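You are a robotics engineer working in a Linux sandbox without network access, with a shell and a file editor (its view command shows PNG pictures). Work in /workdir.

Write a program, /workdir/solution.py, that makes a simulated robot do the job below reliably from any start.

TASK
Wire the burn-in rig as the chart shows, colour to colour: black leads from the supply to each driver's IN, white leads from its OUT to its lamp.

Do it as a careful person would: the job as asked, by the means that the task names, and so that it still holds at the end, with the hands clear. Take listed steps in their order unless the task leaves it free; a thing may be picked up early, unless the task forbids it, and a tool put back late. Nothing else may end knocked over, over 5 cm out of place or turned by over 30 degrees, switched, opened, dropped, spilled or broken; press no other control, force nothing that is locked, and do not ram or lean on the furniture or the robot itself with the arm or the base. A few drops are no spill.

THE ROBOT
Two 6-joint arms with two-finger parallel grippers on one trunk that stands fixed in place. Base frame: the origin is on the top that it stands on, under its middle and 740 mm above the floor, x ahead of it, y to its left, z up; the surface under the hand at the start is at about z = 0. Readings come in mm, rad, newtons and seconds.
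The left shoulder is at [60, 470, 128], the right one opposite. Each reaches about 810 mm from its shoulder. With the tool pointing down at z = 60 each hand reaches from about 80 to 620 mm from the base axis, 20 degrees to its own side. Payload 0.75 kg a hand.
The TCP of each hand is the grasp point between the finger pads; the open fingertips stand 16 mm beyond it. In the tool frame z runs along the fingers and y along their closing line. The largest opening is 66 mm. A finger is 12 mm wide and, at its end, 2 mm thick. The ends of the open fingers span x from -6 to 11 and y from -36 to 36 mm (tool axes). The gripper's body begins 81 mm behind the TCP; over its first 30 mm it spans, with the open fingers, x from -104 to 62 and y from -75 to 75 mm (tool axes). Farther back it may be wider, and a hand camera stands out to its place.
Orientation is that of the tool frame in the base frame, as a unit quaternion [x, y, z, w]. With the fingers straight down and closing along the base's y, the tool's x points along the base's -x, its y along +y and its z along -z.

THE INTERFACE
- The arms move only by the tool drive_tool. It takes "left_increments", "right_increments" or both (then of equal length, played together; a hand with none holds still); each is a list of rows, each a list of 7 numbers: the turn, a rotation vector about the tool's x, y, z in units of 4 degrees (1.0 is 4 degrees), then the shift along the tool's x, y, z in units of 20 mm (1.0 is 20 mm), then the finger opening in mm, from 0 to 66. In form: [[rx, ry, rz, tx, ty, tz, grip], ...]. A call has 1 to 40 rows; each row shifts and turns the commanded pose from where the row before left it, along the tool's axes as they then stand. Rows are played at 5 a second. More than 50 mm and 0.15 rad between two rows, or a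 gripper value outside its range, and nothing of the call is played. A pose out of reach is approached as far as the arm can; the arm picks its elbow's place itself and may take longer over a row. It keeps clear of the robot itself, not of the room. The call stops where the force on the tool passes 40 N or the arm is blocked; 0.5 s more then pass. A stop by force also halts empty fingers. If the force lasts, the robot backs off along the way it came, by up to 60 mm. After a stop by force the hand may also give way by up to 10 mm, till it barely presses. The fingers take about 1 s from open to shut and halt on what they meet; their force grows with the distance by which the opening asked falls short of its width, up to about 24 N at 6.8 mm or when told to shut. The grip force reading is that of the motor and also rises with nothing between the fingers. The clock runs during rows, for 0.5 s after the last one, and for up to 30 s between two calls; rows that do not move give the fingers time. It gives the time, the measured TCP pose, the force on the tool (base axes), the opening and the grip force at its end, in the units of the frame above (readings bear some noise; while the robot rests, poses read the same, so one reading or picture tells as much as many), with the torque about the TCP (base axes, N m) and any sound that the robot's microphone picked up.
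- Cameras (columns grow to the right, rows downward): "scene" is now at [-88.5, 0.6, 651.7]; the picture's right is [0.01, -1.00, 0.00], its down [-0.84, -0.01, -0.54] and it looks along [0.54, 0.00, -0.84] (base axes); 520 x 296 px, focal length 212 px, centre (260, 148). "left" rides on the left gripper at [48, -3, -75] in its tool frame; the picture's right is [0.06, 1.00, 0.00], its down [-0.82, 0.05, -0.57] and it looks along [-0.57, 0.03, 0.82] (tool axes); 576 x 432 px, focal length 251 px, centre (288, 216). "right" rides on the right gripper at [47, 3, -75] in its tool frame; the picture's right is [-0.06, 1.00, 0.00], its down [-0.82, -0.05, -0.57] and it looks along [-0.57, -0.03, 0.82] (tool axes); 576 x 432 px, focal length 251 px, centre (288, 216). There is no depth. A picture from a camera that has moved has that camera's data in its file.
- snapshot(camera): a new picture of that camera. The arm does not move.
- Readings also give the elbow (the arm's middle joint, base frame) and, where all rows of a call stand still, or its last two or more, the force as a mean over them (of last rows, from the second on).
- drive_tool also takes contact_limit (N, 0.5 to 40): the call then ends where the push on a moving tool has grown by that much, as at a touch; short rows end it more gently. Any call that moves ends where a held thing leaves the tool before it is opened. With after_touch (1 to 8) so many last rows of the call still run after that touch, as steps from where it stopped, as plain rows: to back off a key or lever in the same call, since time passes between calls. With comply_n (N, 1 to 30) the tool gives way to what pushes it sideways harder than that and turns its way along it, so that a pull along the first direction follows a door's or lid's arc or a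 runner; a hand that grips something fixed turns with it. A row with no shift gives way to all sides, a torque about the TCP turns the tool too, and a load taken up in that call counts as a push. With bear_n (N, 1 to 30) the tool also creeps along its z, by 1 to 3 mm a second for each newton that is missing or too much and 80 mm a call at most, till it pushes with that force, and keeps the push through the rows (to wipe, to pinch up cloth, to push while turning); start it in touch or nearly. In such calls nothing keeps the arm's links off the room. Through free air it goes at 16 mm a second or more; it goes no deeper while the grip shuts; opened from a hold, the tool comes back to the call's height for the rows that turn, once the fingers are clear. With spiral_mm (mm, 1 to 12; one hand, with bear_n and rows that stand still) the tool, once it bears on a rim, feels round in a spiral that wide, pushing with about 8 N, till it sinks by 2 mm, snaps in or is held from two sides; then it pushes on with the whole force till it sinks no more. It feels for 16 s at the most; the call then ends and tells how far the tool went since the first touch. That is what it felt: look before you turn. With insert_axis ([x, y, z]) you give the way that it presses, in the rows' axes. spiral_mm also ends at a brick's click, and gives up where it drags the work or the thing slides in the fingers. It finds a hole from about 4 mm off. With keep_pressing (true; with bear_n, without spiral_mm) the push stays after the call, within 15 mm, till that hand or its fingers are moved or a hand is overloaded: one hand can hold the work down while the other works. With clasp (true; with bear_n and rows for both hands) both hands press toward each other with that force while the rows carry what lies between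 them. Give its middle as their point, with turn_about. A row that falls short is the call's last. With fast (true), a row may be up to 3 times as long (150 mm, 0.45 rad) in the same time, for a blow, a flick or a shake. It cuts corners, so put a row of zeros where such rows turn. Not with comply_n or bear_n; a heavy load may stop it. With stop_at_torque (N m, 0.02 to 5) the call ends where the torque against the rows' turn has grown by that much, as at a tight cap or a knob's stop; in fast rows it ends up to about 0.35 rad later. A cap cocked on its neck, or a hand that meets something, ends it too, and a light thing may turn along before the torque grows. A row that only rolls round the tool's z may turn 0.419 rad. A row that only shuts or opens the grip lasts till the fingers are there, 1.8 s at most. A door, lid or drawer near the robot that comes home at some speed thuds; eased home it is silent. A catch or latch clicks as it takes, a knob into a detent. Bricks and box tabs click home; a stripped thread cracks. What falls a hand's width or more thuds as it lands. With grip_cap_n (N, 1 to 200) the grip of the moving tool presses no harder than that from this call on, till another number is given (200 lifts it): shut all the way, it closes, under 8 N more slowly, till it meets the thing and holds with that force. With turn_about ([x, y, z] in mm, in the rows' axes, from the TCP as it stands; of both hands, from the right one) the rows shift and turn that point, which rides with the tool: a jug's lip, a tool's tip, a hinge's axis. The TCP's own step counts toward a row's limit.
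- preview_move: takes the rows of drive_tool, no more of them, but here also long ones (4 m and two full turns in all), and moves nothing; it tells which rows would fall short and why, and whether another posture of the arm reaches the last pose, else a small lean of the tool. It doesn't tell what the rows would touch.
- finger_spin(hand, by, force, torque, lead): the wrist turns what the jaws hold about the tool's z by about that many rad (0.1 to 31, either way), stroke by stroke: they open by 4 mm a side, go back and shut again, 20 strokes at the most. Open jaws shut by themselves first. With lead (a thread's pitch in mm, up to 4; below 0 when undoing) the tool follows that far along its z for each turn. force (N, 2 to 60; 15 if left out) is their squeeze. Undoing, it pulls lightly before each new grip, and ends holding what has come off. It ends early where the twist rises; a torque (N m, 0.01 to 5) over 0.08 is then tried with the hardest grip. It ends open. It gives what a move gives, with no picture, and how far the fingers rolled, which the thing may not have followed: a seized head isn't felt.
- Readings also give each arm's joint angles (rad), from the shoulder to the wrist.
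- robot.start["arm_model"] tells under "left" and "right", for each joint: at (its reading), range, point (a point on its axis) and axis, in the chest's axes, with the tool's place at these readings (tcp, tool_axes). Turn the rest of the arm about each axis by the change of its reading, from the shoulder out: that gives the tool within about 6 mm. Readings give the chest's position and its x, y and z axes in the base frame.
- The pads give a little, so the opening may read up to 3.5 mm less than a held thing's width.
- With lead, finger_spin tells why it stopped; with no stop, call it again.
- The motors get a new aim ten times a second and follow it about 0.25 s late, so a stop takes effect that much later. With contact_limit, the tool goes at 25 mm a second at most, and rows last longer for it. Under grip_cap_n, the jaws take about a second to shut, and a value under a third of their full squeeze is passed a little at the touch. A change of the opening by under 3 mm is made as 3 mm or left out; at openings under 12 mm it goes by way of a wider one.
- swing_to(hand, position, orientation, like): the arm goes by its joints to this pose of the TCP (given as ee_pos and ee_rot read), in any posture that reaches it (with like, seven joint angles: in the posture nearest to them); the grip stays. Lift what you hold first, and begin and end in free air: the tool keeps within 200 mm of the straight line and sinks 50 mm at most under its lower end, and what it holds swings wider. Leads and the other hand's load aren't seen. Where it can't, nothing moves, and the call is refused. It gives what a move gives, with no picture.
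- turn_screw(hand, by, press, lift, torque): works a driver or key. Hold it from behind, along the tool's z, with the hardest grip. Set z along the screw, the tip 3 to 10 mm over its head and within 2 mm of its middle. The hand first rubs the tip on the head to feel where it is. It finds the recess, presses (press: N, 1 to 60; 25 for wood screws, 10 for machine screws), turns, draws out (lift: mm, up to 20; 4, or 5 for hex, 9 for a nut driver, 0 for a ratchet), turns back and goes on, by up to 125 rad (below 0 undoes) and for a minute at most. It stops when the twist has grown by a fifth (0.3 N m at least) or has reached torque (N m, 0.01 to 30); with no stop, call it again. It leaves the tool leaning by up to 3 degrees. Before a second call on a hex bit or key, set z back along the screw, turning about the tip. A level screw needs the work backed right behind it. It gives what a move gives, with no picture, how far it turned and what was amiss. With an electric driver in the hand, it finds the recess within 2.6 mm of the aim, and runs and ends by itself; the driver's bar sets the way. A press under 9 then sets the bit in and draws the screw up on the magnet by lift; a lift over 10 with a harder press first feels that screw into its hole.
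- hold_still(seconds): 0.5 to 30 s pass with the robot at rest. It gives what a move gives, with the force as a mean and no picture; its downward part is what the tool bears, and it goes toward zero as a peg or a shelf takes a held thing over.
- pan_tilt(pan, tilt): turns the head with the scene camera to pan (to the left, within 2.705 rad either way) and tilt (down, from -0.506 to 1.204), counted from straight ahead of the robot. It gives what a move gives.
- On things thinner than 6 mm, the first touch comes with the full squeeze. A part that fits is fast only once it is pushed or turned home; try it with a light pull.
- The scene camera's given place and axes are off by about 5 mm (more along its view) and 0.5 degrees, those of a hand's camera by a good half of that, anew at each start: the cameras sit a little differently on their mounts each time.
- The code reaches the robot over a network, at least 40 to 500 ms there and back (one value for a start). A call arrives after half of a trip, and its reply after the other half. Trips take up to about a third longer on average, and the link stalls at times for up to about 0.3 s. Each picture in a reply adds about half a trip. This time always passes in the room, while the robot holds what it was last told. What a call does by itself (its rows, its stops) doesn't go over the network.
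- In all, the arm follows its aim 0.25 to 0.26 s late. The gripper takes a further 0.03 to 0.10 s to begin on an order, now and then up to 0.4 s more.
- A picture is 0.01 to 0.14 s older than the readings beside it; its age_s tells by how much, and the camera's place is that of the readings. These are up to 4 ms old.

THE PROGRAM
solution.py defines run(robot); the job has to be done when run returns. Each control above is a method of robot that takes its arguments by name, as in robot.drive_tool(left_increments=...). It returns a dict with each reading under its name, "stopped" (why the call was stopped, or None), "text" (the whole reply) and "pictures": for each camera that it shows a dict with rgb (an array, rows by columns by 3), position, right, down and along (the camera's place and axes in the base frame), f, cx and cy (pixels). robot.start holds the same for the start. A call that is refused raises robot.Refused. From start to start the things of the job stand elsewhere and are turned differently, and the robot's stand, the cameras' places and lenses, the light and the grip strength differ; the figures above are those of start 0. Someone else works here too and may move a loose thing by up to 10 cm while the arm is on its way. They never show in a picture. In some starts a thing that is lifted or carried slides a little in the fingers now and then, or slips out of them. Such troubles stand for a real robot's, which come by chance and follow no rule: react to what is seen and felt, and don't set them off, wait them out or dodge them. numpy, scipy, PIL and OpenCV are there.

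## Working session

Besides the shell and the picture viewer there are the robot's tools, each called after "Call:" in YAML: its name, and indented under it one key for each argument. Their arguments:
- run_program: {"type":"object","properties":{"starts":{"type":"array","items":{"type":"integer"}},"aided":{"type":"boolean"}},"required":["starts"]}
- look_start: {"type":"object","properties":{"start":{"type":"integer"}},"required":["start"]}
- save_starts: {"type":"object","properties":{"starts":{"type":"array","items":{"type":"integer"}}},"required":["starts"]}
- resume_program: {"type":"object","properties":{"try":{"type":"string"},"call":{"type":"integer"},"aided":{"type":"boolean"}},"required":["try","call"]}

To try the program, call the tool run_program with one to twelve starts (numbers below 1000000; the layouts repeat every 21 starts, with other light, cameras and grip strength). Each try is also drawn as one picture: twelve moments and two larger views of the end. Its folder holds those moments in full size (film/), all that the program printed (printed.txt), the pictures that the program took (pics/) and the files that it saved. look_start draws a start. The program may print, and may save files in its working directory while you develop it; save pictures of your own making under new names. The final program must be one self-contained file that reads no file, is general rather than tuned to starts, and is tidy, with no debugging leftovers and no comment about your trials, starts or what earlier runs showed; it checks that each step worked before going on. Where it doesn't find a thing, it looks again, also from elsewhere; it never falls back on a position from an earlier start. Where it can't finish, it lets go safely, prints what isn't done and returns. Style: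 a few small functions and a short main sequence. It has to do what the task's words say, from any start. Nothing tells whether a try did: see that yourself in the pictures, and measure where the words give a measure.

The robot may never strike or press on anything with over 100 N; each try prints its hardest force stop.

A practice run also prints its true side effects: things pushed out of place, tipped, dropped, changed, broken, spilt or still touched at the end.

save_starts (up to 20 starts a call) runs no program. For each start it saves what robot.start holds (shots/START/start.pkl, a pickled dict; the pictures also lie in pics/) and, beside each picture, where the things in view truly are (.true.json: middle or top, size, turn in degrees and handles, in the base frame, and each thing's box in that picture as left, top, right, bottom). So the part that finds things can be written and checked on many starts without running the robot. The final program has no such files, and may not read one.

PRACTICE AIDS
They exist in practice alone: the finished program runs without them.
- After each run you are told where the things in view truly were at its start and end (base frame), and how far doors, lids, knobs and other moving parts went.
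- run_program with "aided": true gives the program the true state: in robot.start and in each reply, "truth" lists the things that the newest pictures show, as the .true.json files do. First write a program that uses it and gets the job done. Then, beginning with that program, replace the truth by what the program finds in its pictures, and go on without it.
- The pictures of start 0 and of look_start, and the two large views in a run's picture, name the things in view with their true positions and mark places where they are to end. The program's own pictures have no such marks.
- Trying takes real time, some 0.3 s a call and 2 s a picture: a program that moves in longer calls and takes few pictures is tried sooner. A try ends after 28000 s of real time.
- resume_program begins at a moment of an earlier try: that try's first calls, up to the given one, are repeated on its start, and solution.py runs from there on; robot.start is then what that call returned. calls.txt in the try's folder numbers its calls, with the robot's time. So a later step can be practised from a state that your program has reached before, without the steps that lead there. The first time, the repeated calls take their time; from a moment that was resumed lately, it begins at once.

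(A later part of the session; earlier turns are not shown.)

```bash
cd /workdir && cat parts/c_rig.py parts/d_bench.py
```

```text
# The rig

def colour_masks(rgb):
    hue, vivid, value = cv2.split(cv2.cvtColor(cv2.GaussianBlur(rgb, (0, 0), 0.7) / np.float32(255), cv2.COLOR_RGB2HSV))
    return {name: np.uint8((vivid > 0.42) & (value > 0.14) & (abs(wrap(hue - own)) < 20)) for name, own in HUES.items()}


def find_holes(rgb):
    """The panel's colour and the pixel of each dark, convex spot inside a coloured area."""
    found, value = [], rgb.max(2).astype(float)
    for colour, mask in colour_masks(rgb).items():
        outlines, tree = cv2.findContours(mask, cv2.RETR_CCOMP, cv2.CHAIN_APPROX_NONE)
        for outline, links in zip(outlines, tree[0] if outlines else []):
            area = cv2.contourArea(outline)
            if links[3] < 0 or not 12 < area < 1200 or area < 0.9 * cv2.contourArea(cv2.convexHull(outline)):
                continue
            spot = cv2.drawContours(np.zeros_like(mask), [outline], -1, 1, -1)
            around = np.median(value[cv2.dilate(spot, np.ones((5, 5))) > spot])
            if value[spot > 0].min() < 0.6 * around:
                moments = cv2.moments(np.clip(0.8 * around - value, 0, None) * spot)
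                found.append((colour, np.array([moments["m10"], moments["m01"]]) / moments["m00"]))
    return found


def find_rig(robot):
    """The rig's place (x, y, yaw) before the robot and the colour of each socket, from the head's camera."""
    panels = np.array([[0, y + dy, z] for y in SOCKET_Y for dy in (-11, 11) for z in (20, 46)])
    bare = np.array([[-9, y, 0] for y in SOCKET_Y] + [[0, s * y, 30] for y in (288, 361, 435) for s in (-1, 1)])
    spots = grid(range(330, 540, 4), range(-200, 200, 4), [0])
    for pan, tilt in ((0, 1.0), (0, 0.8), (0.2, 0.9), (-0.2, 0.9)):
        robot.pan_tilt(pan=pan, tilt=tilt)
        view = View(robot.snapshot(camera="scene")["pictures"]["scene"])
        masks, best = np.float32(np.dstack(list(colour_masks(view.rgb).values()))), (0, None, [])
        for yaw in np.arange(-12, 13, 1.5):
            seen = sample(masks, view.pixels(spots[:, None] + np.vstack([panels, bare]) @ axes_of(yaw).T))
            shares = seen[:, :len(panels)].reshape(len(spots), 16, 4, 4).mean(2)
            scores = shares.max(2).sum(1) - 0.7 * seen[:, len(panels):].sum((1, 2))
            if scores.max() > best[0]:
                best = scores.max(), [*spots[scores.argmax(), :2], yaw], shares[scores.argmax()].argmax(1)
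        if best[0] > 10 and len(set(zip(best[2], TAKES, map(role, SOCKET_Y)))) == 16:
            return best[1], [list(HUES)[number] for number in best[2]]
    raise Trouble("the rig is not to be seen")


def role(y):
    return "supply" if abs(y) < 90 else "driver" if abs(y) < 280 else "lamp"


class Rig:
    """The rig, the arms placed in its frame, the sockets that hold a plug, where their other plugs were left,
    and where the plugs of loose leads were laid down."""

    def __init__(self, robot, arms):
        self.arms, self.filled, self.left_at, self.laid = arms, set(), {}, []
        place, self.colours = find_rig(robot)
        self.set_place(place)
        views = [(arm, view, find_holes(view.rgb)) for arm in arms for view in self.views_of_holes(arm)]
        for slack, within in ((0.2, 0.04), (0.04, 0.015), (0, 0.012)):
            misfits = self.calibrate([(arm, view, *self.match(arm.locate(view), holes, slack, within))
                                      for arm, view, holes in views], "soft_l1" if slack else "cauchy")
        if len(misfits) < 80 or np.median(np.abs(misfits)) > 0.6:
            raise Trouble("the sockets are not seen well enough")

    def set_place(self, place):
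        self.place, base = place, np.linalg.inv(frame([*place[:2], 0], axes_of(place[2])))
        for arm in self.arms:
            arm.aim, arm.base = base @ np.linalg.inv(arm.base) @ arm.aim, base
        self.mast = base[:2, 3]
        self.robot_parts = [(self.mast, 48)] + [(arm.foot, 104) for arm in self.arms]

    @staticmethod
    def views_of_holes(arm):
        for back, aside, height, yaw, pitch in ((150, 360, 130, 0, 10), (100, 300, 90, 35, 0), (100, 300, 90, -40, 0),
                                                (70, 230, 100, 0, -15), (220, 200, 70, 10, 30), (90, 130, 80, 40, 0),
                                                (90, 130, 80, -40, 0), (60, 60, 80, 0, 0), (200, 60, 130, 0, 10)):
            stance = np.array([-back, arm.sign * aside, height, yaw, pitch, 0])
            if arm.reaches(stance):
                arm.move(stance, rest=3)
                yield arm.look()
        arm.park()

    def match(self, view, holes, slack, within):
        """Sockets and their pixels, under the small turn of the camera that explains the most holes."""
        if not holes:
            return [], []
        pixels = np.array([pixel for _, pixel in holes])
        seen, wanted = view.rays(pixels), unit(SOCKETS - view.pose[:3, 3])
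        alike = np.array([[colour == own for own in self.colours] for colour, _ in holes])
        turns = [np.cross(seen[i], wanted[j]) for i, j in np.argwhere(alike & (seen @ wanted.T > np.cos(slack)))]
        options = []
        for turn in [np.zeros(3)] + turns:
            apart = np.where(alike, norm((seen @ spin(turn).T)[:, None] - wanted), 9)
            sockets = np.flatnonzero(apart.min(0) < within)
            options.append((len(sockets) - 3 * norm(turn), sockets, pixels[apart.argmin(0)[sockets]]))
        return max(options, key=lambda option: option[0])[1:]

    def calibrate(self, sightings, loss):
        """Fits the rig's place, the joints' offsets and the cameras' mounts; gives what is left over, in pixels."""
        spread = np.tile([0.03] * 6 + [3] * 3 + [0.006] * 3, 2)

        def misfits(values):
            self.set_place(values[:3])
            for arm, own in zip(self.arms, values[3:].reshape(2, 2, 6)):
                arm.offsets, arm.mount_error = own
            off = [(arm.locate(view).pixels(SOCKETS[sockets]) - pixels).ravel()
                   for arm, view, sockets, pixels in sightings if len(sockets) > 1]
            return np.concatenate([0.5 * values[3:] / spread] + off)

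        guess = np.concatenate([self.place] + [np.r_[arm.offsets, arm.mount_error] for arm in self.arms])
        return misfits(least_squares(misfits, guess, loss=loss, x_scale=np.r_[10, 10, 1, spread], max_nfev=25).x)[24:]

    def note(self, job):
        """Remembers where a job has left a loose plug."""
        sockets = [socket for socket in (job.socket, job.end.socket) if socket is not None]
        if not sockets:
            self.laid.append(job.leaves)
        elif len(sockets) == 1:
            self.left_at[sockets[0]] = job.leaves

    def partner(self, socket):
        """The socket that the same lead has to go to."""
        return next(other for other in range(16) if other != socket
                    and (self.colours[other], TAKES[other]) == (self.colours[socket], TAKES[socket]))

    def arm_at(self, y):
        return self.arms[int(y < self.mast[1])]

    def empty(self, kind):
        return [socket for socket in range(16) if TAKES[socket] is kind and socket not in self.filled]

    def begun(self, kind):
        """The sockets of half wired leads, each with the place where the other plug should be."""
        return {socket: self.left_at.get(socket, BACKS[socket]) for socket in map(self.partner, self.empty(kind))
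                if socket in self.filled}

    def near_loops(self, points, sockets, margin=10):
        """1 for points within the margin of the loops that these sockets' leads make, falling to 0 over 20 mm."""
        distance = np.full(points.shape[:-1], np.inf)
        for socket in sockets:
            one, other = SOCKET_Y[socket], SOCKET_Y[self.partner(socket)]
            radius = max(abs(one - other) / 2, 40)
            straight = 35 + TAKES[socket].cable / 2 - 1.6 * radius
            off = np.hypot(excess(-points[..., 0] - straight), points[..., 1] - (one + other) / 2)
            distance = np.minimum(distance, off - radius)
        return np.clip(1 - (distance - margin) / 20, 0, 1)

    @property
    def due(self):
        """The kind of lead whose turn it is."""
        return BLACK if self.empty(BLACK) else WHITE

    @property
    def wired(self):
        return [socket for socket in self.filled if self.partner(socket) in self.filled]

    def name(self, socket):
        return f"the {self.colours[socket]} {role(SOCKET_Y[socket])}'s socket for the {TAKES[socket].name} lead"

    def blocks(self, stance, opening):
        """Whether a hand there would touch the rig, a seated plug or the robot itself, or come down on a loop."""
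        up, across, out, side = grid(range(0, 97, 6), (0, 0.5, 1), (0, 1), (-1, 1)).T
        fingers = np.column_stack([-1 - 0.44 * up + across * (10 + 0.79 * up),
                                   side * (opening / 2 + out * np.minimum(1 + 0.56 * up, 31)), 16 - up])
        body = np.vstack([grid((-104, -60, 68), (-20, 20), [-90]), grid((-30, 0, 30), (-75, 75), [-81])])
        points = carry(pose_of(stance), np.vstack([fingers, body]))
        x, y, z = points.T
        at_plug = (np.abs(y[:, None] - SOCKETS[list(self.filled), 1]) < 10).any(1)
        at_robot = np.any([norm(points[:, :2] - place) < radius for place, radius in self.robot_parts], 0)
        at_loop = (self.near_loops(points, self.filled, 0) > 0) & (norm(points - stance[:3]) > 70)
        return any((x > -2) & (z < 58) | at_plug & (x > -45) & (z < 45) | at_loop & (z < 40) | at_robot)

    def allows(self, arm, route, opening):
        stances = [*route] + [stance for leg in zip(route, route[1:]) for stance in arm.path(*leg, 100)[:-1]]
        return all(not self.blocks(stance, opening) and arm.reaches(stance) for stance in stances) \
            and arm.gets_through(lifted(route[0], 100), *route)


# The leads

End = namedtuple("End", "kind plug course far socket")


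def line_of(end):
    return np.vstack([end.plug[:2], end.course[:, :2], end.far])


def same_lead(end, other):
    return norm([end.plug[:2], end.far] - other.plug[:2]).min() < 1


class Bench:
    """The bench before the rig from above, a pixel to the mm: how much lighter than the bare top each spot is."""
    CORNER, SIZE = np.array([-680, -470]), (1360, 469)

    def __init__(self, views, rig):
        self.open = np.zeros(self.SIZE[::-1], np.float32)
        self.open[:, abs(np.arange(self.SIZE[0]) - self.pixels(rig.mast)[0]) < 560] = 1
        for place, radius in rig.robot_parts:
            cv2.circle(self.open, self.pixels(place).astype(int).tolist(), radius + 14, 0, -1)
        total = np.zeros((*self.open.shape, 4), np.float32)
        for view in views:
            self.add(view, total)
        self.seen = np.float32(total[..., 3] > 1e-6)
        ratios = cv2.GaussianBlur(total[..., :3] / np.maximum(total[..., 3:], 1e-6), (0, 0), 0.7)
        lighter, warmer = ratios.mean(2), cv2.GaussianBlur(ratios @ np.float32([1, -0.5, -0.5]), (0, 0), 1)
        self.shows = {BLACK: np.clip((warmer - lighter - 0.22) / 0.22, 0, 1),
                      WHITE: np.clip((lighter + warmer / 2 - 0.18) / 0.2, 0, 1)}
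        self.tinted = np.float32(warmer > 0.03)
        stands_out = np.maximum(*self.shows.values()) > 0.4
        self.taken = cv2.morphologyEx(self.tinted * stands_out, cv2.MORPH_OPEN, np.ones((3, 3)))

    def add(self, view, total):
        corners = grid((-20, 20), (-20, 20), [4]) + [*(view.pose[:2, 3] + 48 * view.pose[:2, 2]), 0]
        mapping = cv2.getPerspectiveTransform(np.float32(view.pixels(corners)), np.float32(self.pixels(corners)))
        trust = cv2.erode(cv2.warpPerspective(view.weights(), mapping, self.SIZE), np.ones((3, 3))) * self.open
        left, top, width, height = cv2.boundingRect(np.uint8(trust > 0))
        if width * height == 0:
            return
        window = np.s_[top:top + height, left:left + width]
        rgb, trust = np.float32(cv2.warpPerspective(view.rgb, mapping, self.SIZE)[window]), trust[window][..., None]
        small, known = rgb[::2, ::5], np.float32(trust[::2, ::5] > 0).repeat(3, 2)
        guessed = cv2.blur(small * known, (15, 25)) / np.maximum(cv2.blur(known, (15, 25)), 1e-6)
        bare = cv2.resize(cv2.medianBlur(np.where(known, small, guessed).astype(np.uint8), 21), (width, height))
        total[window] += np.dstack([np.log((rgb + 4) / (np.float32(bare) + 4)) * trust, trust])

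    @classmethod
    def pixels(cls, points):
        return np.asarray(points, float)[..., 1::-1] - cls.CORNER

    def at(self, image, points):
        return sample(image, self.pixels(points))

    def covered_by(self, ends, width):
        lines = [np.int32(self.pixels(line_of(end))) for end in ends]
        return cv2.polylines(np.zeros_like(self.seen), lines, False, 1, width)

    def crowding(self, spots, grip, margin):
        """How much lies where the fingers come down and close, at each spot (x, y, yaw)."""
        aside = np.linspace(grip.width / 2 + margin, grip.opening / 2 + 4, 4)
        return self.at(self.taken, lay(spots, grid(range(-12, 9, 2), np.r_[aside, -aside]))).mean(-1)

    def centred(self, kind, spot):
        """A spot (x, y, heading) moved sideways onto the middle of a cable, and how well that shows there."""
        spots = np.column_stack([lay(spot, grid([0], np.arange(-5, 5.1, 0.25))), [spot[2]] * 41])
        shows = self.at(self.shows[kind], lay(spots, grid(range(-8, 9, 2), (-1, 1)))).mean(1)
        return np.average(spots, 0, excess(shows - 0.7 * shows.max()) + 1e-6), shows.max()

    def room(self, end):
        """An image of the distance to the nearest thing other than this lead."""
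        free = np.uint8((self.taken == 0) & (self.seen > 0))
        bodies = [lay(end.plug, [[-18, 0], [14, 0]]), lay(end.course[-1], [[4, 0], [36, 0]])]
        cv2.polylines(free, [np.int32(self.pixels(end.course))], False, 1, 9)
        cv2.polylines(free, np.int32(self.pixels(bodies[:1 + (end.socket is None)])), False, 1, 24)
        return cv2.distanceTransform(free, cv2.DIST_L2, 3)

    def plug_likeness(self, kind, places):
        parts = ((1.0, grid(range(-11, 12, 3), (-5.5, -2, 2, 5.5))),
                 (0.4, grid(range(-40, -14, 4), [0])),
                 (-0.5, grid(range(-12, 13, 4), (-11, 11))),
                 (-0.4, grid((-27, -24, -21), (-6.5, 6.5))),
                 (-0.3, grid((27, 30), (-5, -2, 2, 5))),
                 (0.2 * kind.shade, grid((17, 20), (-3.5, 3.5))))
        corners = self.at(self.shows[kind], lay(places, grid((-9, 9), (-5, 5)))).min(-1)
        return sum(worth * self.at(self.shows[kind], lay(places, points)).mean(-1) for worth, points in parts) \
            + 0.3 * corners - 0.7 - 0.2 * (kind is WHITE)

    def plugs(self, kind):
        """Places (x, y, heading of the tip) of whatever looks like a plug, with a score of 1 at the best."""
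        thick = cv2.GaussianBlur(self.shows[kind], (0, 0), 5)
        peaks = np.argwhere((thick > 0.6) & (thick >= cv2.dilate(thick, np.ones((13, 13)))))
        found = []
        for peak in peaks + self.CORNER[::-1]:
            places = [*peak, 0] + grid(range(-8, 9, 2), range(-8, 9, 2), range(0, 360, 10))
            scores = self.plug_likeness(kind, places)
            ahead = np.abs(wrap(places[:, 2] - places[scores.argmax(), 2])) < 90
            for half in (ahead, ~ahead):
                near = places[half][scores[half].argmax()] + grid(*[np.arange(-2, 2.1, 0.5)] * 2, range(-8, 9, 2))
                fine = self.plug_likeness(kind, near)
                found.append((fine.max(), near[fine >= fine.max() - 0.02].mean(0)))
        kept = []
        for score, place in sorted(found, key=lambda item: -item[0]):
            known = any(norm((place - other)[:2]) < 11 and abs(wrap(place[2] - other[2])) < 60 for _, other in kept)
            if score > 0.42 and not known and lay(place, [[-RELIEF, 0], [RELIEF, 0]])[:, 0].max() < 2:
                kept.append((score, place))
        return kept

    def trace(self, kind, plug, known=()):
        """The likeliest courses of the cable from a plug's back, in steps of 10 mm, and each one's cost so far."""
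        shows = np.minimum(1.3 * cv2.GaussianBlur(self.shows[kind], (0, 0), 1.2), 1)
        shows = np.maximum(shows, 0.5 - self.seen) * (1 - 0.8 * self.covered_by(known, 9))
        paths = np.array([[[*lay(plug, [[-RELIEF, 0]])[0], plug[2] + 180, 0]]])
        turns = np.outer((-1, 1), (4, 8, 13, 20, 32, 55, 80, 105)).ravel()
        for _ in range(kind.cable // 10):
            bends = np.tile([0, *turns], len(paths))
            paths = paths.repeat(len(turns) + 1, 0)
            last = paths[:, -1]
            step = 10 * towards(last[:, 2] + bends)
            miss = 1 - (self.at(shows, last[:, :2] + step) + self.at(shows, last[:, :2] + step / 2)) / 2
            after = last + np.column_stack([step, bends, miss + np.minimum((bends / 20) ** 2, 2 + abs(bends) / 50)])
            order = after[:, 3].argsort()
            cells = np.round(after[order, :3] / [2.5, 2.5, 6]) @ [1, 1e3, 1e6]
            order = order[np.sort(np.unique(cells, return_index=True)[1])[:400]]
            paths = np.concatenate([paths[order], after[order, None]], 1)
        return paths

    def joins(self, kind, plugs, begun):
        """Each way in which a plug may be joined to another one or to a socket: its cost, and its loose ends."""
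        for score, plug in plugs:
            paths = self.trace(kind, plug)
            for other_score, other in plugs:
                off = paths[:, -1, :2] - lay(other, [[-RELIEF, 0]])
                misfit = (off @ towards(other[2]) / 9) ** 2 + (off @ towards(other[2] + 90) / 4) ** 2 \
                    + (wrap(paths[:, -1, 2] - other[2]) / 15) ** 2
                costs = paths[:, -1, 3] + np.minimum(misfit, 9 + (norm(off) / 12) ** 2) + 6 * (2 - score - other_score)
                course = paths[costs.argmin(), :, :3]
                if costs.min() < 14 + 12 * (min(score, other_score) > 0.7):
                    yield costs.min(), [End(kind, plug, course, other[:2], None),
                                        End(kind, other, course[::-1] + [0, 0, 180], plug[:2], None)]
            for socket, expected in begun.items():
                chord = BACKS[socket] - paths[:, -11, :2]
                costs = paths[:, -11, 3] + ((norm(chord) - 88) / 14) ** 2 \
                    + (wrap(bearing(chord) - 0.6 * wrap(paths[:, -11, 2])) / 18) ** 2
                cost = 6 + min(costs.min(), 11) + 15 * (1 - score) + min(norm(plug[:2] - expected) / 30, 6)
                if cost < 28 and norm(plug[:2] - BACKS[socket]) < kind.cable + RELIEF + 10:
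                    yield cost, [End(kind, plug, paths[costs.argmin(), :-10, :3], BACKS[socket], socket)]

    def lone_ends(self, kind, plugs, known):
        """The ends made by clear plugs that were not joined. If just two are left, they are of one lead."""
        lone = []
        for score, plug in plugs:
            if score > 0.7 and not self.at(self.covered_by(known + lone, 14), plug) > 0:
                course = self.trace(kind, plug, known + lone)[0, :, :3]
                lone.append(End(kind, plug, course, lay(course[-1], [[RELIEF, 0]])[0], None))
        if len(lone) == 2 and norm(lone[0].plug[:2] - lone[1].plug[:2]) < kind.cable:
            return [one._replace(course=one.course[:15], far=other.plug[:2]) for one, other in (lone, lone[::-1])]
        return lone

    def leads(self, kind, begun):
        """The loose ends of a kind; begun maps the socket of a half wired lead to where its other plug should be."""
        plugs, ends = self.plugs(kind), []
        for _, new in sorted(self.joins(kind, plugs, begun), key=lambda join: join[0]):
            if not any(norm((one.plug - old.plug)[:2]) < 11 or one.socket == old.socket is not None
                       for one, old in product(new, ends)):
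                ends += new
        ends += self.lone_ends(kind, plugs, ends)
        for socket in set(begun) - {end.socket for end in ends}:
            paths = self.trace(kind, np.array([-13, SOCKET_Y[socket], 0]), ends)
            costs = paths[:, -1, 3] + norm(paths[:, -1, :2] - begun[socket]) / 30 + excess(paths[:, -1, 0] + 60) / 10
            course = paths[costs.argmin(), ::-1, :3] + [0, 0, 180]
            plug = np.r_[lay(course[0], [[-RELIEF, 0]])[0], course[0, 2] - 180]
            ends.insert(0, End(kind, plug, course[:-10], BACKS[socket], socket))
        return ends


def views_across(rig, spot):
    """Up to two views of a spot (x, y, heading) on the bench, from places side by side."""
    arm, views = rig.arm_at(spot[1]), []
    outward = bearing(spot[:2] - arm.foot)
    yaw = outward + wrap(2 * (spot[2] - outward)) / 2
    for x, y in lay([*spot[:2], yaw], grid([45], (55, -55, 0))):
        stance = next(arm.above(np.r_[min(x, 10), y, yaw]), None) if len(views) < 2 else None
        if stance is not None and rig.allows(arm, [stance], 66):
            arm.move(stance, rest=3)
            views.append(arm.look())
    arm.park()
    return views


def height_near(place, end, other, views, benches):
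    """The height of a cable on either side of the place where it meets another, from its parallax."""
    spots = end.course[norm(end.course[:, None, :2] - line_of(other)).min(1) > 9]
    base, heights = (views[0].pose[:2, 3] - views[1].pose[:2, 3]) / views[0].pose[2, 3], []
    for spot in spots[norm(spots[:, :2] - place).argsort()[:4]]:
        (first, sure), (second, also_sure) = (bench.centred(end.kind, spot) for bench in benches)
        across = towards(spot[2] + 90)
        if min(sure, also_sure) > 0.4 and abs(base @ across) > 0.15:
            heights.append((second - first)[:2] @ across / (base @ across))
    return np.median(heights or [np.nan])


def find_piles(rig, bench, ends):
    """Loose leads that cross: the upper, the lower and the place. Of two that differ in colour, the lower shows a gap;
    the one laid down last is likelier to be on top. In doubt, as at a slight angle, each counts as the lower one."""
    leads = [end for count, end in enumerate(ends)
             if end.socket is None and not any(same_lead(end, other) for other in ends[:count])]
    for pair in combinations(leads, 2):
        lines = [np.linspace(line[:-1], line[1:], 5, axis=1).reshape(-1, 2) for line in map(line_of, pair)]
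        apart = norm(lines[0][:, None] - lines[1])
        place = lines[0][apart.min(1).argmin()]
        headings = [end.course[norm(end.course[:, :2] - place).argmin(), 2] for end in pair]
        slight = abs(wrap(2 * (headings[0] - headings[1]))) < 40
        if apart.min() > (2 if slight else 4):
            continue
        if pair[0].kind is not pair[1].kind:
            levels = [3 * bench.at(bench.shows[end.kind], line[norm(line - place) < 12]).min()
                      for end, line in zip(pair, lines)]
        else:
            views = views_across(rig, np.r_[place, headings[0]])
            benches = [Bench([view], rig) for view in views]
            levels = [height_near(place, *two, views, benches) if len(views) == 2 else 0 for two in (pair, pair[::-1])]
        moved = [max([-1] + [count for count, spot in enumerate(rig.laid) if norm(line[[0, -1]] - spot).min() < 25])
                 for line in lines]
        above = np.nan_to_num(levels[0] - levels[1]) * (not slight) + np.sign(moved[0] - moved[1])
        yield from ((*two, place) for two, odds in ((pair, above), (pair[::-1], -above)) if odds > -0.6)
```

```bash
cd /workdir && cat parts/e_fit.py parts/f_plan.py
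```

```text
# A plug from close by

def on_its_side(gap):
    return gap < OUTLINE[1] + OUTLINE[2] - 0.4


def plug_edges(kind, outline, lens, in_hand):
    """Short stretches of a plug's edges as seen from a lens above it: their points, and the way to the darker side."""
    length, width, height = outline
    along, dark = np.array([-0.8, 0, 0.8]), kind.shade
    front, back = (-height if way * lens[0] > length else height for way in (1, -1))
    edges = []
    for side in (-1, 1):
        flank = (height - 1) * (-1 if side * lens[1] > width else 1)
        edges += [(grid(x + 2 * along, [side * width], [flank]), (0, side * dark, 0)) for x in (-7, 0, 8.5)]
        edges += [(grid([-length], side * (4.6 + 0.5 * along), [back]), (-dark, 0, 0))]
        if in_hand:
            edges += [(grid([1 - length], side * (y + along), [height + 0.4]), (1, 0, 0)) for y in (1, 2.5, 4)]
        if kind is BLACK:
            edges += [(grid([length], side * (4.4 + 0.8 * along), [front]), (-1, 0, 0))] * 2
            edges += [(grid([kind.tip - 0.7], side * (0.5 + 0.5 * along), [1.5]), (1, 0, 0))]
        else:
            edges += [(grid([length - 0.4], side * (5.6 + 0.3 * along), [front]), (1, 0, 0)),
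                      (grid([kind.tip - 0.2], side * (2 + 1.5 * along), [front / 2]), (1, 0, 0)),
                      (grid(19.5 + 1.2 * along, [side * 4.7], [flank * 0.6]), (0, side, 0))]
    return (np.array(part, float) for part in zip(*edges))


def fit_plug(view, pictures, kind, pose, in_hand):
    """Shifts a plug's pose till its edges lie on those in the pictures. It may yaw on the bench and pitch in a hand."""
    spans, axis = ((6, 2, 8, 27), np.array([0, 1, 0])) if in_hand else ((7, 6, 0, 12), np.array([0, 0, 1]))
    outline = np.take(OUTLINE, (0, 2, 1)) if on_its_side(view.gap) else OUTLINE
    points, darker = plug_edges(kind, outline, carry(np.linalg.inv(pose), view.pose[:3, 3]), in_hand)
    images = [cv2.GaussianBlur(np.float32(rgb), (0, 0), 0.7) / np.median(rgb) for rgb in pictures]

    def scores(shifts, turn, blur):
        pairs = np.stack([points + way * blur * darker[:, None] for way in (-1, 1)])
        pixels = view.pixels(carry(pose, pairs.reshape(-1, 3) @ spin(np.radians(turn) * axis).T + shifts[:, None]))
        sides = np.array([sample(image, pixels).reshape(-1, *pairs.shape).mean(3) for image in images])
        rises, (x, _, z) = sides[:, :, 0] - sides[:, :, 1], shifts.T
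        unusual = (x / 3, (z - 0.15 * abs(turn)) / (1 + abs(turn) / 10), turn / 4)
        return np.log1p((excess(rises.mean(3)) + rises.std(3)) / 0.06).mean((0, 2)) \
            - 0.02 * sum(np.log1p(value ** 2) for value in unusual) - 0.04 * excess(z - 2 - abs(turn) / 4)

    best = np.zeros(4)
    for fine in (0.6, 0.15):
        steps = fine * np.array([1, 1, 2, 5])
        *ranges, turns = (at + np.arange(-count, count + 1) * step
                          for at, count, step in zip(best, spans // steps, steps))
        shifts = grid(*ranges)
        row, column = divmod(np.argmax([scores(shifts, turn, 0.25 + fine) for turn in turns]), len(shifts))
        best, spans = np.r_[shifts[column], turns[row]], np.minimum(spans, 1.6 * steps)
    return pose @ frame(best[:3], spin(np.radians(best[3]) * axis))


# What to do next

Grip = namedtuple("Grip", "width opening height range leans")
BY_PLUG = Grip(14, 24, 1.0, 345, (0, 12, -12, 22, -22))
BY_CABLE = Grip(4, 14, -0.7, 170, (0, 12, -12, 22, -22, 32, -32))
Job = namedtuple("Job", "arm end grip spot route socket leaves")


def grasp_at(spot, grip, lean, above=0.0):
    """The stance that has the fingertips astride a spot (x, y, yaw), the lower one at the grip's height."""
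    tips = np.r_[spot[:2], grip.height + above + (grip.width / 2 + 1) * abs(np.sin(np.radians(lean)))]
    return np.r_[tips + axes_of(spot[2], 0, lean) @ [-2, 0, 16], spot[2], 0, lean]


def unwound(plugs, fars, goals):
    """The headings of plugs, counted so that turning them to zero on the way to the goals puts no loop in the cable."""
    return wrap(plugs[..., 2], wrap(bearing(plugs[..., :2] - fars), bearing(goals - fars)))


def pointing_away(places, fars):
    return np.concatenate([places, bearing(places - fars)[..., None]], -1)


def trailed(kind, fars, socket):
    """Where the far plugs of leads come to lie when the near ones go into the socket."""
    chord, length = fars - BACKS[socket], kind.cable + RELIEF
    return BACKS[socket] + unit(chord) * np.clip(norm(chord), 0.8 * length, 0.97 * length)[..., None]


def tries_at(spot, tried):
    return sum(norm((job.spot - spot)[:2]) < 15 for job in tried)


def intrusion(rig, lines, sockets):
    """How far each point of loose leads, from plug to plug, is in the way of these sockets' loops."""
    return rig.near_loops(lines, sockets, np.r_[25, [8] * (lines.shape[-2] - 2), 25])


def arch(start, goal, fars, length, least, most=180):
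    """Stances on the way that lift a lead's slack; fars are the places of its far plug before and after."""
    span = np.sqrt(excess(length ** 2 - least ** 2))
    first, last = (np.r_[far + (stance[:2] - far) * min(1, span / norm(stance[:2] - far)), least, stance[3:]]
                   for stance, far in zip((start, goal), fars))
    middle = (first + last) / 2
    slack = norm(start[:2] - fars[0]) ** 2 - norm(middle[:2] - np.mean(fars, 0)) ** 2
    return [first, lifted(middle, max(least, min(0.85 * np.sqrt(excess(slack)), most))), last]


class Choice:
    """The ways to go on with one loose end of a lead, and what each would cost. Half wired leads come first, then the
    black ones. A lead that lies under another would twist round it, and one under a loop would catch on it:
    so the upper lead goes first, and leads are moved off from where a loop is to be."""

    def __init__(self, rig, bench, end, ends, piles, tried):
        self.rig, self.bench, self.end, self.tried = rig, bench, end, tried
        self.room, self.length, self.loose = bench.room(end), end.kind.cable + RELIEF, end.socket is None
        self.others = [other for other in ends if other.socket is None and not same_lead(end, other)]
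        self.sockets = self.open_sockets() if self.loose else [rig.partner(end.socket)]
        self.due = end.kind is rig.due
        self.waiting = [other for other in self.others if other.kind is not rig.due and self.intrudes(other)]
        spared = self.waiting + [other for other in self.others if other.kind is rig.due and not self.due]
        self.forbidden = bench.covered_by(spared, 24)
        self.under = [(upper, place) for upper, lower, place in piles if same_lead(end, lower)]
        self.covers = any(same_lead(end, upper) and (lower.kind is rig.due or self.intrudes(lower))
                          for upper, lower, _ in piles)
        self.low = self.under or self.loose and rig.near_loops(line_of(end), rig.wired, -20).max() > 0

    def intrudes(self, end):
        return intrusion(self.rig, line_of(end), self.rig.empty(self.rig.due)).max() == 1

    def twists(self, plugs):
        """How often the lead would be swung over one that it lies under, with its plug taken to these places."""
        count = 0
        for upper, place in self.under:
            first = bearing(self.end.plug[:2] - place)
            swing = wrap(bearing(plugs[:, :2] - place) - first)
            for half in wrap(bearing(line_of(upper)[[0, -1]] - place) - first):
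                count += (swing * half > 0) & (abs(swing) > abs(half) - 5)
        return count

    def sprawl(self, lines):
        """How far a lead that is due reaches out to a side where a waiting one has to be put."""
        sides = [np.sign(other.plug[1] + other.far[1]) for other in self.waiting if self.due]
        return np.max([excess(side * lines[..., 1] - 220).mean(-1) / 40 for side in [0, *sides]], 0)

    def open_sockets(self):
        """The sockets at which the lead may be begun: the leftmost leads go to the left."""
        rig, end = self.rig, self.end
        aside = [other.plug[1] + other.far[1] - end.plug[1] - end.far[1]
                 for other in self.others if other.kind is end.kind]
        fresh = np.array([socket for socket in rig.empty(end.kind) if rig.partner(socket) not in rig.filled], int)
        sides = np.sign(SOCKETS[fresh, 1])
        return [int(socket) for socket, side in zip(fresh, sides) if sum(np.sign(aside) == side) < sum(sides == side)]

    def worn(self, spot, to_socket):
        alike = [job for job in self.tried if to_socket == (job.socket is not None)]
        return 4 * sum(norm([job.spot[:2], job.end.plug[:2]] - spot[:2]).min() < 15 for job in alike)

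    def cramped(self, plugs):
        return excess(30 - self.bench.at(self.room, lay(plugs, [[-8, 0], [12, 0]])).min(-1)) / 7

    def awkwardness(self, plugs, fars, socket):
        """How badly plugs (x, y, heading) would lie for the arm that is to take them to the socket."""
        rig, arm = self.rig, self.rig.arms[SOCKET_Y[socket] < 0]
        reach, from_mast = norm(plugs[..., :2] - arm.foot), plugs[..., :2] - rig.mast
        wrist = arm.swivel(plugs) + arm.sign * unwound(plugs, fars, BACKS[socket])
        beyond = [(plugs[..., 0] + 60) / 20, (reach - 545) / 20, (195 - reach) / 20, (145 - norm(from_mast)) / 20,
                  (abs(from_mast[..., 1]) - 500) / 8, (40 - from_mast[..., 0]) / 15, (abs(wrist) - 150) / 20]
        return 2 * np.sqrt(excess(beyond)).sum(0) + self.cramped(plugs) + 3 * rig.near_loops(plugs, rig.wired)

    def snags(self, fars, after):
        """Up to 1 as other things lie where the far plug would be dragged along."""
        nearest = self.bench.at(self.room, np.linspace(fars, after, 16)[2:]).min(0)
        return excess(1 - nearest / 12) * np.minimum(norm(after - fars) / 30, 1)

    def scraped(self, fars, after):
        return (5 if self.low else 2) * self.snags(fars, after) + norm(after - fars) / 200

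    def sequel(self, plugs, fars, socket):
        """The cost of what follows when these plugs go into the socket: a curled cable, a badly placed far plug."""
        if not self.loose:
            return 0
        back, after = BACKS[socket], trailed(self.end.kind, fars, socket)
        heading = 180 + 1.3 * wrap(bearing(after - back) - 180)
        nearest = norm(np.linspace(plugs[..., :2], back + 0 * fars, 7) - fars).min(0)
        awkward = self.awkwardness(np.concatenate([after, heading[..., None]], -1), back, self.rig.partner(socket))
        return awkward * (1.8 if self.end.kind is WHITE else 1) + 20 * excess(0.72 - nearest / self.length) \
            + self.scraped(fars, after) + norm(plugs[..., :2] - back) / 500

    def hindrance(self, plugs, fars, lines):
        """How hard the lead would be to wire from there, and how much it would be in the way of loops and leads."""
        rig, orders = self.rig, [(plugs, fars), (pointing_away(fars, plugs[..., :2]), plugs[..., :2])]
        wiring = np.min([self.awkwardness(*order, socket) + self.sequel(*order, socket)
                         for order in orders[:1 + self.loose] for socket in self.sockets], 0)
        if not self.loose:
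            return wiring
        near, clear = intrusion(rig, lines, rig.wired + rig.empty(rig.due)), self.bench.at(self.room, lines)
        crossings = excess(18 - clear).sum(-1) / 40 + excess(12 - clear.min(-1)) / 5
        return wiring * (1 if self.due else 0.4) + 5 * near.max(-1) + 8 * near.mean(-1) \
            + crossings + 6 * self.bench.at(self.forbidden, lines).max(-1) + 4 * self.sprawl(lines)

    def crowded(self):
        """The cost of pinching the plug itself: it has to be in sight, and beside another the fingers have no room."""
        end, beside = self.end, lay(self.end.plug, [[-2, -13], [-2, 13]])
        wedged = any(norm(beside - place).min() < 15 for other in self.others for place in (other.plug[:2], other.far))
        hidden = self.bench.plug_likeness(end.kind, end.plug) < 0.3
        return 4 * self.bench.crowding(end.plug, BY_PLUG, 6) + 20 * wedged + 100 * hidden

    def covered(self, socket):
        """The cost of making this socket's loop while other leads lie there."""
        most = max([intrusion(self.rig, line_of(other), [socket]).max() for other in self.others], default=0)
        return most + 16 * (most == 1)

    def options(self):
        """Pairs of a cost and of the jobs that go with it."""
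        rig, end = self.rig, self.end
        turn = -40 if not self.loose else 0 if self.due else 40
        risk = self.loose * (7 * bool(self.under) + 30 * rig.near_loops(end.plug, rig.wired, -10))
        waits = [turn + self.loose * self.covered(socket) for socket in self.sockets]
        for socket, wait in zip(self.sockets, waits):
            cost = self.sequel(end.plug, end.far, socket) + 1.5 * self.crowded() + self.worn(end.plug, True)
            yield wait + risk + cost + 13 * bool(self.under), self.carry(socket)
        in_the_way = self.covers or self.intrudes(end) or self.sprawl(line_of(end)) > 0.1
        cost = min(waits + [0] * int(in_the_way), default=0) + risk + 3 + self.worn(end.plug, False) \
            + 0.5 * sum(job.socket is None for job in self.tried)
        for arm in rig.arms:
            if self.sockets and norm(end.course[:12, :2] - arm.foot).min() < 580:
                plugs, fars, gains = self.other_places(arm)
                for grip, extra in ((BY_PLUG, self.crowded()), (BY_CABLE, 3 if end.kind is WHITE else 1.5)):
                    near = np.flatnonzero(norm(plugs[:, :2] - end.plug[:2]) < grip.range)
                    best = near[np.argsort(-gains[near])[:60]]
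                    gain = gains[best[0]]
                    best = best[gains[best] > min(gain / 2, gain - 1)]
                    yield cost + extra + 14 / (1 + excess(gain)), self.shift(arm, grip, plugs[best], fars[best])

    def way(self, grasp, goal, after):
        """A route for the lead. Held high, it tips its far plug up, which then rides over what lies in its way."""
        end = self.end
        length = self.length + RELIEF * self.loose - norm(grasp[:2] - end.plug[:2])
        least = 0.54 * length if self.snags(end.far, after) > 0.2 and not self.low else CARRY_HEIGHT
        over = arch(grasp, goal, [end.far, after], length, max(least, CARRY_HEIGHT), 0 if self.low else 180)
        return [grasp, lifted(grasp), *over, lifted(goal), goal]

    def carry(self, socket):
        """A job that takes the plug straight to the socket, if there is a way."""
        end, y, after = self.end, SOCKET_Y[socket], trailed(self.end.kind, self.end.far, socket)
        spot = np.r_[end.plug[:2], unwound(end.plug, end.far, BACKS[socket])]
        arms = sorted(self.rig.arms, key=lambda arm: -arm.sign * y)
        for lean, arm, roll in product((0, 6, -6, 11, -11), arms, (0, 15, 25) if end.kind is BLACK else [0]):
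            grasp, front = grasp_at(spot, BY_PLUG, lean), np.array([-75, y, CARRY_HEIGHT, 0, 0, -arm.sign * roll])
            slackened = lifted(grasp) + (front - lifted(grasp)) * [0.3, 0.3, 0, 0, 0, 1]
            for route in [self.way(grasp, front, after)] * self.loose + [[grasp, lifted(grasp), slackened, front]]:
                if arm.reaches(np.r_[-5, y, 47, front[3:]]) and self.rig.allows(arm, route, BY_PLUG.opening):
                    yield Job(arm, end, BY_PLUG, spot, route, socket, after)
                    return

    def other_places(self, arm):
        """Places for the plug, where the far plug would then lie, and how much less the lead would hinder there."""
        end, loose = self.end, self.loose
        moves = grid(range(-340, 341, 20), range(-340, 341, 20), (-30, 0, 30))
        moves = moves[(norm(moves[:, :2]) > 35) & (norm(moves[:, :2]) < BY_PLUG.range)]
        chord, before = end.plug[:2] + moves[:, :2] - end.far, wrap(bearing(end.plug[:2] - end.far), end.plug[2])
        plugs = np.column_stack([end.far + chord, wrap(bearing(chord), before) + moves[:, 2]])
        span, reach = norm(chord) / (self.length + RELIEF * loose), norm(plugs[:, :2] - arm.foot)
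        fars = end.far + chord * (1 - 0.98 / np.maximum(span, 0.98))[:, None] * loose
        slack = 15 * excess(0.96 - span) + 100 * excess(0.9 - span) if loose \
            else 5 * excess(0.88 - span) + 200 * excess(span - 0.93)
        costs = self.hindrance(plugs, fars, np.linspace(plugs[:, :2], fars, 32, axis=1)) + self.cramped(plugs) + slack \
            + self.scraped(end.far, fars) + norm(moves[:, :2]) / 250 + abs(moves[:, 2]) / 100 \
            + abs(plugs[:, 2] - end.plug[2]) / 120 + excess(reach - 555) + excess(190 - reach) \
            + excess(self.rig.mast[0] + 15 - plugs[:, 0]) + 100 * self.twists(plugs) \
            + 3 * sum(norm(plugs[:, :2] - job.end.plug[:2]) < 50 for job in self.tried if job.socket is None)
        return plugs, fars, self.hindrance(end.plug, end.far, line_of(end)) + 0.5 - costs

    def holds(self, arm, grip):
        """Spots (x, y, yaw) and leans at which the arm might pinch the lead, the best first."""
        holds = []
        for steps, spot in enumerate([self.end.plug] if grip is BY_PLUG else self.end.course[1:14]):
            crowding, swivel = self.bench.crowding(spot, grip, 6), arm.swivel(spot)
            cost = 20 * crowding + steps / 5 + self.worn(spot, False) + 2 * self.rig.near_loops(spot, self.rig.wired)
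            for lean, turn in product(grip.leans, (0, 180, -180, 360, -360)):
                yaw = wrap(spot[2]) + turn
                wrist = abs(swivel + arm.sign * yaw)
                if (grip is BY_PLUG or crowding < 0.2) and wrist < 170:
                    holds.append((cost + abs(lean) / 25 + wrist / 300, np.r_[spot[:2], yaw], lean))
        return [hold[1:] for hold in sorted(holds, key=lambda hold: hold[0])]

    def shift(self, arm, grip, places, fars):
        """Jobs that pinch the lead and lay it down with its plug at one of the places."""
        end, offered = self.end, []
        for spot, lean in self.holds(arm, grip):
            grasp = grasp_at(spot, grip, lean)
            if len(offered) > 1 or any(norm(spot[:2] - other) < 15 for other in offered) \
                    or not self.rig.allows(arm, [grasp, lifted(grasp)], grip.opening):
                continue
            for place, far in zip(places, fars):
                turn = place[2] - end.plug[2]
                moved = np.r_[lay([*place[:2], turn], [spot[:2] - end.plug[:2]])[0], spot[2] + turn]
                route = self.way(grasp, grasp_at(moved, grip, lean if grip is BY_CABLE else lean / 2, above=2.5), far)
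                if self.rig.allows(arm, route[1:], grip.opening):
                    offered.append(spot[:2])
                    yield Job(arm, end, grip, spot, route, None, place[:2])
                    break


def jobs(rig, bench, tried):
    """Things to do, the best first. No lead is begun while another of its kind is half wired."""
    ends = [end for kind in (BLACK, WHITE) if rig.empty(kind)
            for end in bench.leads(kind, rig.begun(kind))[:len(rig.empty(kind))]]
    piles = list(find_piles(rig, bench, ends))
    options = [option for end in ends for option in Choice(rig, bench, end, ends, piles, tried).options()]
    for _, offers in sorted(options, key=lambda option: option[0]):
        for job in offers:
            if job.socket is None or job.end.socket is not None or not rig.begun(job.end.kind):
                yield job
```

```bash
cd /workdir && cat parts/g_act.py; cat dev/build.py; cat dev/mk.py | head -60
```

```text
# Doing it

def sweep(rig, ahead):
    """Pictures the bench with both hands' cameras, along a line so far ahead of the robot."""
    views = []
    for arm in rig.arms:
        for aside in range(24, 520, 82):
            arm.move(arm.station(ahead, aside, 180, -90, -2.5 - aside / 45), step=44, rest=3)
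            views.append(arm.look())
        arm.park()
    return Bench(views, rig)


def look_closely(rig, job):
    """The job's spot as it is now, and how much lies in the fingers' way there."""
    job.arm.move(next(job.arm.above(job.spot), lifted(job.route[0], 100)), rest=3)
    view, kind = job.arm.look(), job.end.kind
    near = Bench([view], rig)
    if job.grip is BY_PLUG:
        pose = fit_plug(view, [view.rgb], kind, frame([*job.spot[:2], 6], axes_of(job.end.plug[2])), in_hand=False)
        spot = np.r_[pose[:2, 3], job.spot[2] + wrap(bearing(pose[:2, 0]) - job.end.plug[2])]
        body = lay(spot, grid(range(-10, 11, 2), range(-5, 6)))
        if near.at(np.maximum(near.tinted, near.shows[kind]), body).mean() < 0.82:
            raise Trouble("a plug is no longer where it was")
    else:
        spot, shows = near.centred(kind, job.spot)
        if shows < 0.4:
            return spot, 1.0
    return spot, near.crowding(spot, job.grip, 5)


def take_hold(arm, grasp, grip):
    arm.grip = grip.opening
    arm.move(lifted(grasp, 90))
    arm.settle(lifted(grasp, grasp[2] + 17), tolerance=1.3, step=15)
    for opening in (8, 0) if grip is BY_CABLE else [0]:
        arm.move(grasp, step=3)
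        arm.ease()
        arm.fingers(opening, rest=6)


def check_hold(arm, grip, slack=0.0):
    if not grip.width - 3.5 < arm.gap < grip.width + slack:
        raise Trouble(f"the {arm.side} hand holds {arm.gap:.1f} mm and not {grip.width}")


def let_go(arm, grip):
    arm.fingers(grip.opening)
    back = arm.stance - np.r_[15 * arm.pose[:3, 2] + [2, 0, 0], 0, 0, 0]
    arm.move(back, lifted(back, 105), step=20)


def roll_over(rig, job, spot, way):
    """Rolls a plug off its side and lets it tip onto its face; the lead is held high, so the far plug follows."""
    arm, far, start = job.arm, job.end.far, job.arm.stance
    heights = (260, 200, 70) if job.end.socket is None else [70]
    for height, lean, turn in product(heights, (62 * way, -62 * way), (0, 25, -25)):
        goal = grasp_at(spot + [0, 0, turn], BY_PLUG, lean, above=22)
        route = [lifted(start, 40), *arch(start, goal, [far, far], job.end.kind.cable + 2 * RELIEF, height), goal]
        if rig.allows(arm, route, BY_PLUG.opening):
            arm.move(*route, step=20)
            break
    let_go(arm, BY_PLUG)


def holes_at(rig, view, socket):
    """Where on the rig's face this view shows the socket's hole, if it does."""
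    lens = view.pose[:3, 3]
    rays = [view.rays(pixel) for colour, pixel in find_holes(view.rgb) if colour == rig.colours[socket]]
    return [place for place in (lens - ray * lens[0] / ray[0] for ray in rays) if norm(place - SOCKETS[socket]) < 3]


class Insertion:
    """A plug before its socket; held is the plug's pose in the tool's frame."""

    def __init__(self, arm, socket, roll, held):
        self.arm, self.socket, self.roll, self.held = arm, socket, roll, held
        self.kind, self.hole = TAKES[socket], SOCKETS[socket]

    @property
    def depth(self):
        return carry(self.arm.pose @ self.held, [self.kind.tip, 0, 0])[0]

    def at(self, depth, aside=0.0, up=0.0):
        """The stance that has the plug straight, with its tip so deep in the hole."""
        plug = frame(self.hole + [depth - self.kind.tip, aside, up], axes_of(0, 0, self.roll))
        return stance_of(plug @ np.linalg.inv(self.held))

    def line_up(self, rig):
        """Finds the hole, and the plug between the fingers: it is what two views before the rig have in common."""
        self.arm.move(self.at(-36), step=15, rest=2)
        farther = self.arm.look()
        self.arm.settle(self.at(-10), step=6)
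        check_hold(self.arm, BY_PLUG)
        view = self.arm.look()
        self.hole = next(iter(holes_at(rig, view, self.socket)), self.hole)
        plug = fit_plug(view, [view.rgb, farther.rgb], self.kind, view.tool @ self.held, in_hand=True)
        self.held = frame([0, 0, self.kind.looks_nearer]) @ np.linalg.inv(view.tool) @ plug
        if not -13 < self.at(0)[4] < 32:
            raise Trouble("a plug sits askew in the fingers")

    def push(self, force):
        self.arm.move(self.at(self.depth + 2), push=(force, 0, 0), rest=2)

    def feel(self):
        """Touches the face and rubs in growing circles till a light push takes the tip into the hole."""
        self.arm.move(self.at(-8), step=4)
        self.arm.settle(self.at(-3), tolerance=0.8, step=2)
        self.arm.move(self.at(1), step=2, push=(2, 0, 0))
        for radius in (1, 1.5, 2.2, 3):
            circle = [self.at(1.5, *radius * towards(angle)) for angle in range(0, 361, 30)]
            self.arm.drive(self.arm.aims(circle + [self.at(1.5)], push=(4, 0, 0)))
            self.push(4)
            self.push(8)
            if self.depth > 2.8:
                break

    def press(self):
        """Pushes harder and harder till the plug snaps home, then eases off. Tells whether it did."""
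        for force in (10, 12, 14, 16, 18):
            if "snap" in self.arm.heard or force > 12 and self.depth < 2.5:
                break
            self.push(force)
        self.arm.ease()
        return "snap" in self.arm.heard


def seat(rig, insertion):
    for _ in range(3):
        insertion.line_up(rig)
        insertion.feel()
        if insertion.press():
            return rig.filled.add(insertion.socket)
        insertion.arm.move(insertion.at(-8), step=4)
    raise Trouble(f"the plug does not go into {rig.name(insertion.socket)}")


def do(rig, job, spot, above, attempt):
    """Picks up at the spot, then seats the plug or lays the lead down. After a mishap it puts back what it holds."""
    arm, grasp = job.arm, grasp_at(spot, job.grip, job.route[0][5], above)
    slack = 0 if job.socket is not None else 1.5 if job.grip is BY_PLUG else 3
    take_hold(arm, grasp, job.grip)
    check_hold(arm, job.grip, slack)
    if job.end.kind is WHITE and job.socket is not None and on_its_side(arm.gap):
        roll_over(rig, job, spot, (1, -1, -1, 1)[attempt % 4])
        raise Trouble("a flat plug lay on its side")
    held = carry(np.linalg.inv(arm.pose), [*spot[:2], 6 + abs(grasp[5]) / 10]) * [1, 0, 1]
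    try:
        arm.move(lifted(grasp), *job.route[2:], step=20)
        check_hold(arm, job.grip, slack)
        if job.socket is not None:
            seat(rig, Insertion(arm, job.socket, job.route[-1][5], frame(held, DOWN)))
    except Trouble:
        if arm.gap > 1.5:
            back, passed = np.r_[min(arm.stance[0], -45), arm.stance[1:]], norm(job.route - arm.stance).argmin()
            arm.move(back, lifted(back, max(back[2], CARRY_HEIGHT)), *job.route[:passed][:0:-1], lifted(grasp),
                     grasp + [0, 0, 3, 0, 0, 0], step=20)
        raise
    rig.note(job)
    let_go(arm, job.grip)


def advance(rig, bench, tried):
    """Seats one more plug, or else moves a lead so that it can be done. At a spot tried before it is less choosy."""
    earlier = tried[:]
    for job in jobs(rig, bench, earlier):
        if not tries_at(job.spot, tried[len(earlier):]):
            tried.append(job)
            spot, crowding = look_closely(rig, job)
            if job.grip is BY_PLUG or crowding < 0.07 + 0.04 * tries_at(job.spot, earlier):
                above = 2.5 * (job.grip is BY_PLUG and crowding > 0.04)
                return do(rig, job, spot, above, attempt=sum(other.socket is not None for other in earlier))
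            job.arm.park()
    raise Trouble("no lead can be taken hold of")


def inspect(rig):
    """Looks at each filled socket, and counts it as empty again if its hole shows."""
    for arm in rig.arms:
        for socket in [socket for socket in sorted(rig.filled) if rig.arm_at(SOCKET_Y[socket]) is arm]:
            arm.move(np.array([-65, SOCKET_Y[socket], 95, 0, 0, 0]), rest=3)
            if holes_at(rig, arm.look(), socket):
                rig.filled.remove(socket)
        arm.park()


def stand_clear(arms):
    """Lets go and parks the arms, at a second or third try if need be."""
    for arm in arms * 3:
        if norm(arm.stance - arm.home) > 30:
            with suppress(Trouble):
                if arm.stance[2] < 85:
                    arm.fingers(BY_PLUG.opening)
                    arm.move(lifted(arm.stance, 105), step=20)
                arm.park()
            with suppress(Trouble):
                arm.anchor()


def wire(rig):
    """Looks and acts in turn till all sockets are filled. After a mishap it looks from elsewhere."""
    tried, most, idle, mishaps = [], 0, 0, 0
    while len(rig.filled) < 16 and idle < 45:
        for arm in rig.arms:
            arm.heard = ""
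        try:
            advance(rig, sweep(rig, ahead=225 + 25 * (mishaps % 3)), tried)
        except Trouble as trouble:
            print(f"Looking again: {trouble}")
            mishaps += 1
        stand_clear(rig.arms)
        if len(rig.filled) == 16 or idle % 12 == 11 or any("pop" in arm.heard for arm in rig.arms):
            with suppress(Trouble):
                inspect(rig)
            stand_clear(rig.arms)
        idle += 1
        if len(rig.filled) > most:
            tried, most, idle, mishaps = [], len(rig.filled), 0, 0


def run(robot):
    arms, rig = [Arm(robot, side) for side in ("left", "right")], None
    try:
        stand_clear(arms)
        for arm in arms:
            arm.anchor()
        rig = Rig(robot, arms)
        wire(rig)
    except Trouble as trouble:
        print(f"Stopping: {trouble}")
        stand_clear(arms)
    missing = [rig.name(socket) for socket in range(16) if socket not in rig.filled] if rig else ["any socket"]
    print("Not done: no plug is in " + ", ".join(missing) if missing else "All eight leads are plugged in.")
import glob
def source(): return ''.join(open(f).read() for f in sorted(glob.glob('/workdir/parts/*.py')))
if __name__=='__main__': open('/workdir/solution.py','w').write(source())
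import sys; sys.path.insert(0,'/workdir/dev')
import build
src=build.source()+''.join(open(f).read() for f in sys.argv[1:]); compile(src,'s','exec')
open('/workdir/solution.py','w').write("import sys; sys.path.insert(0,'/workdir/dev')\nimport wrap\nSRC=%r\nrun=wrap.make(SRC)\n"%src)
print(src.count('\n'),'lines')
```

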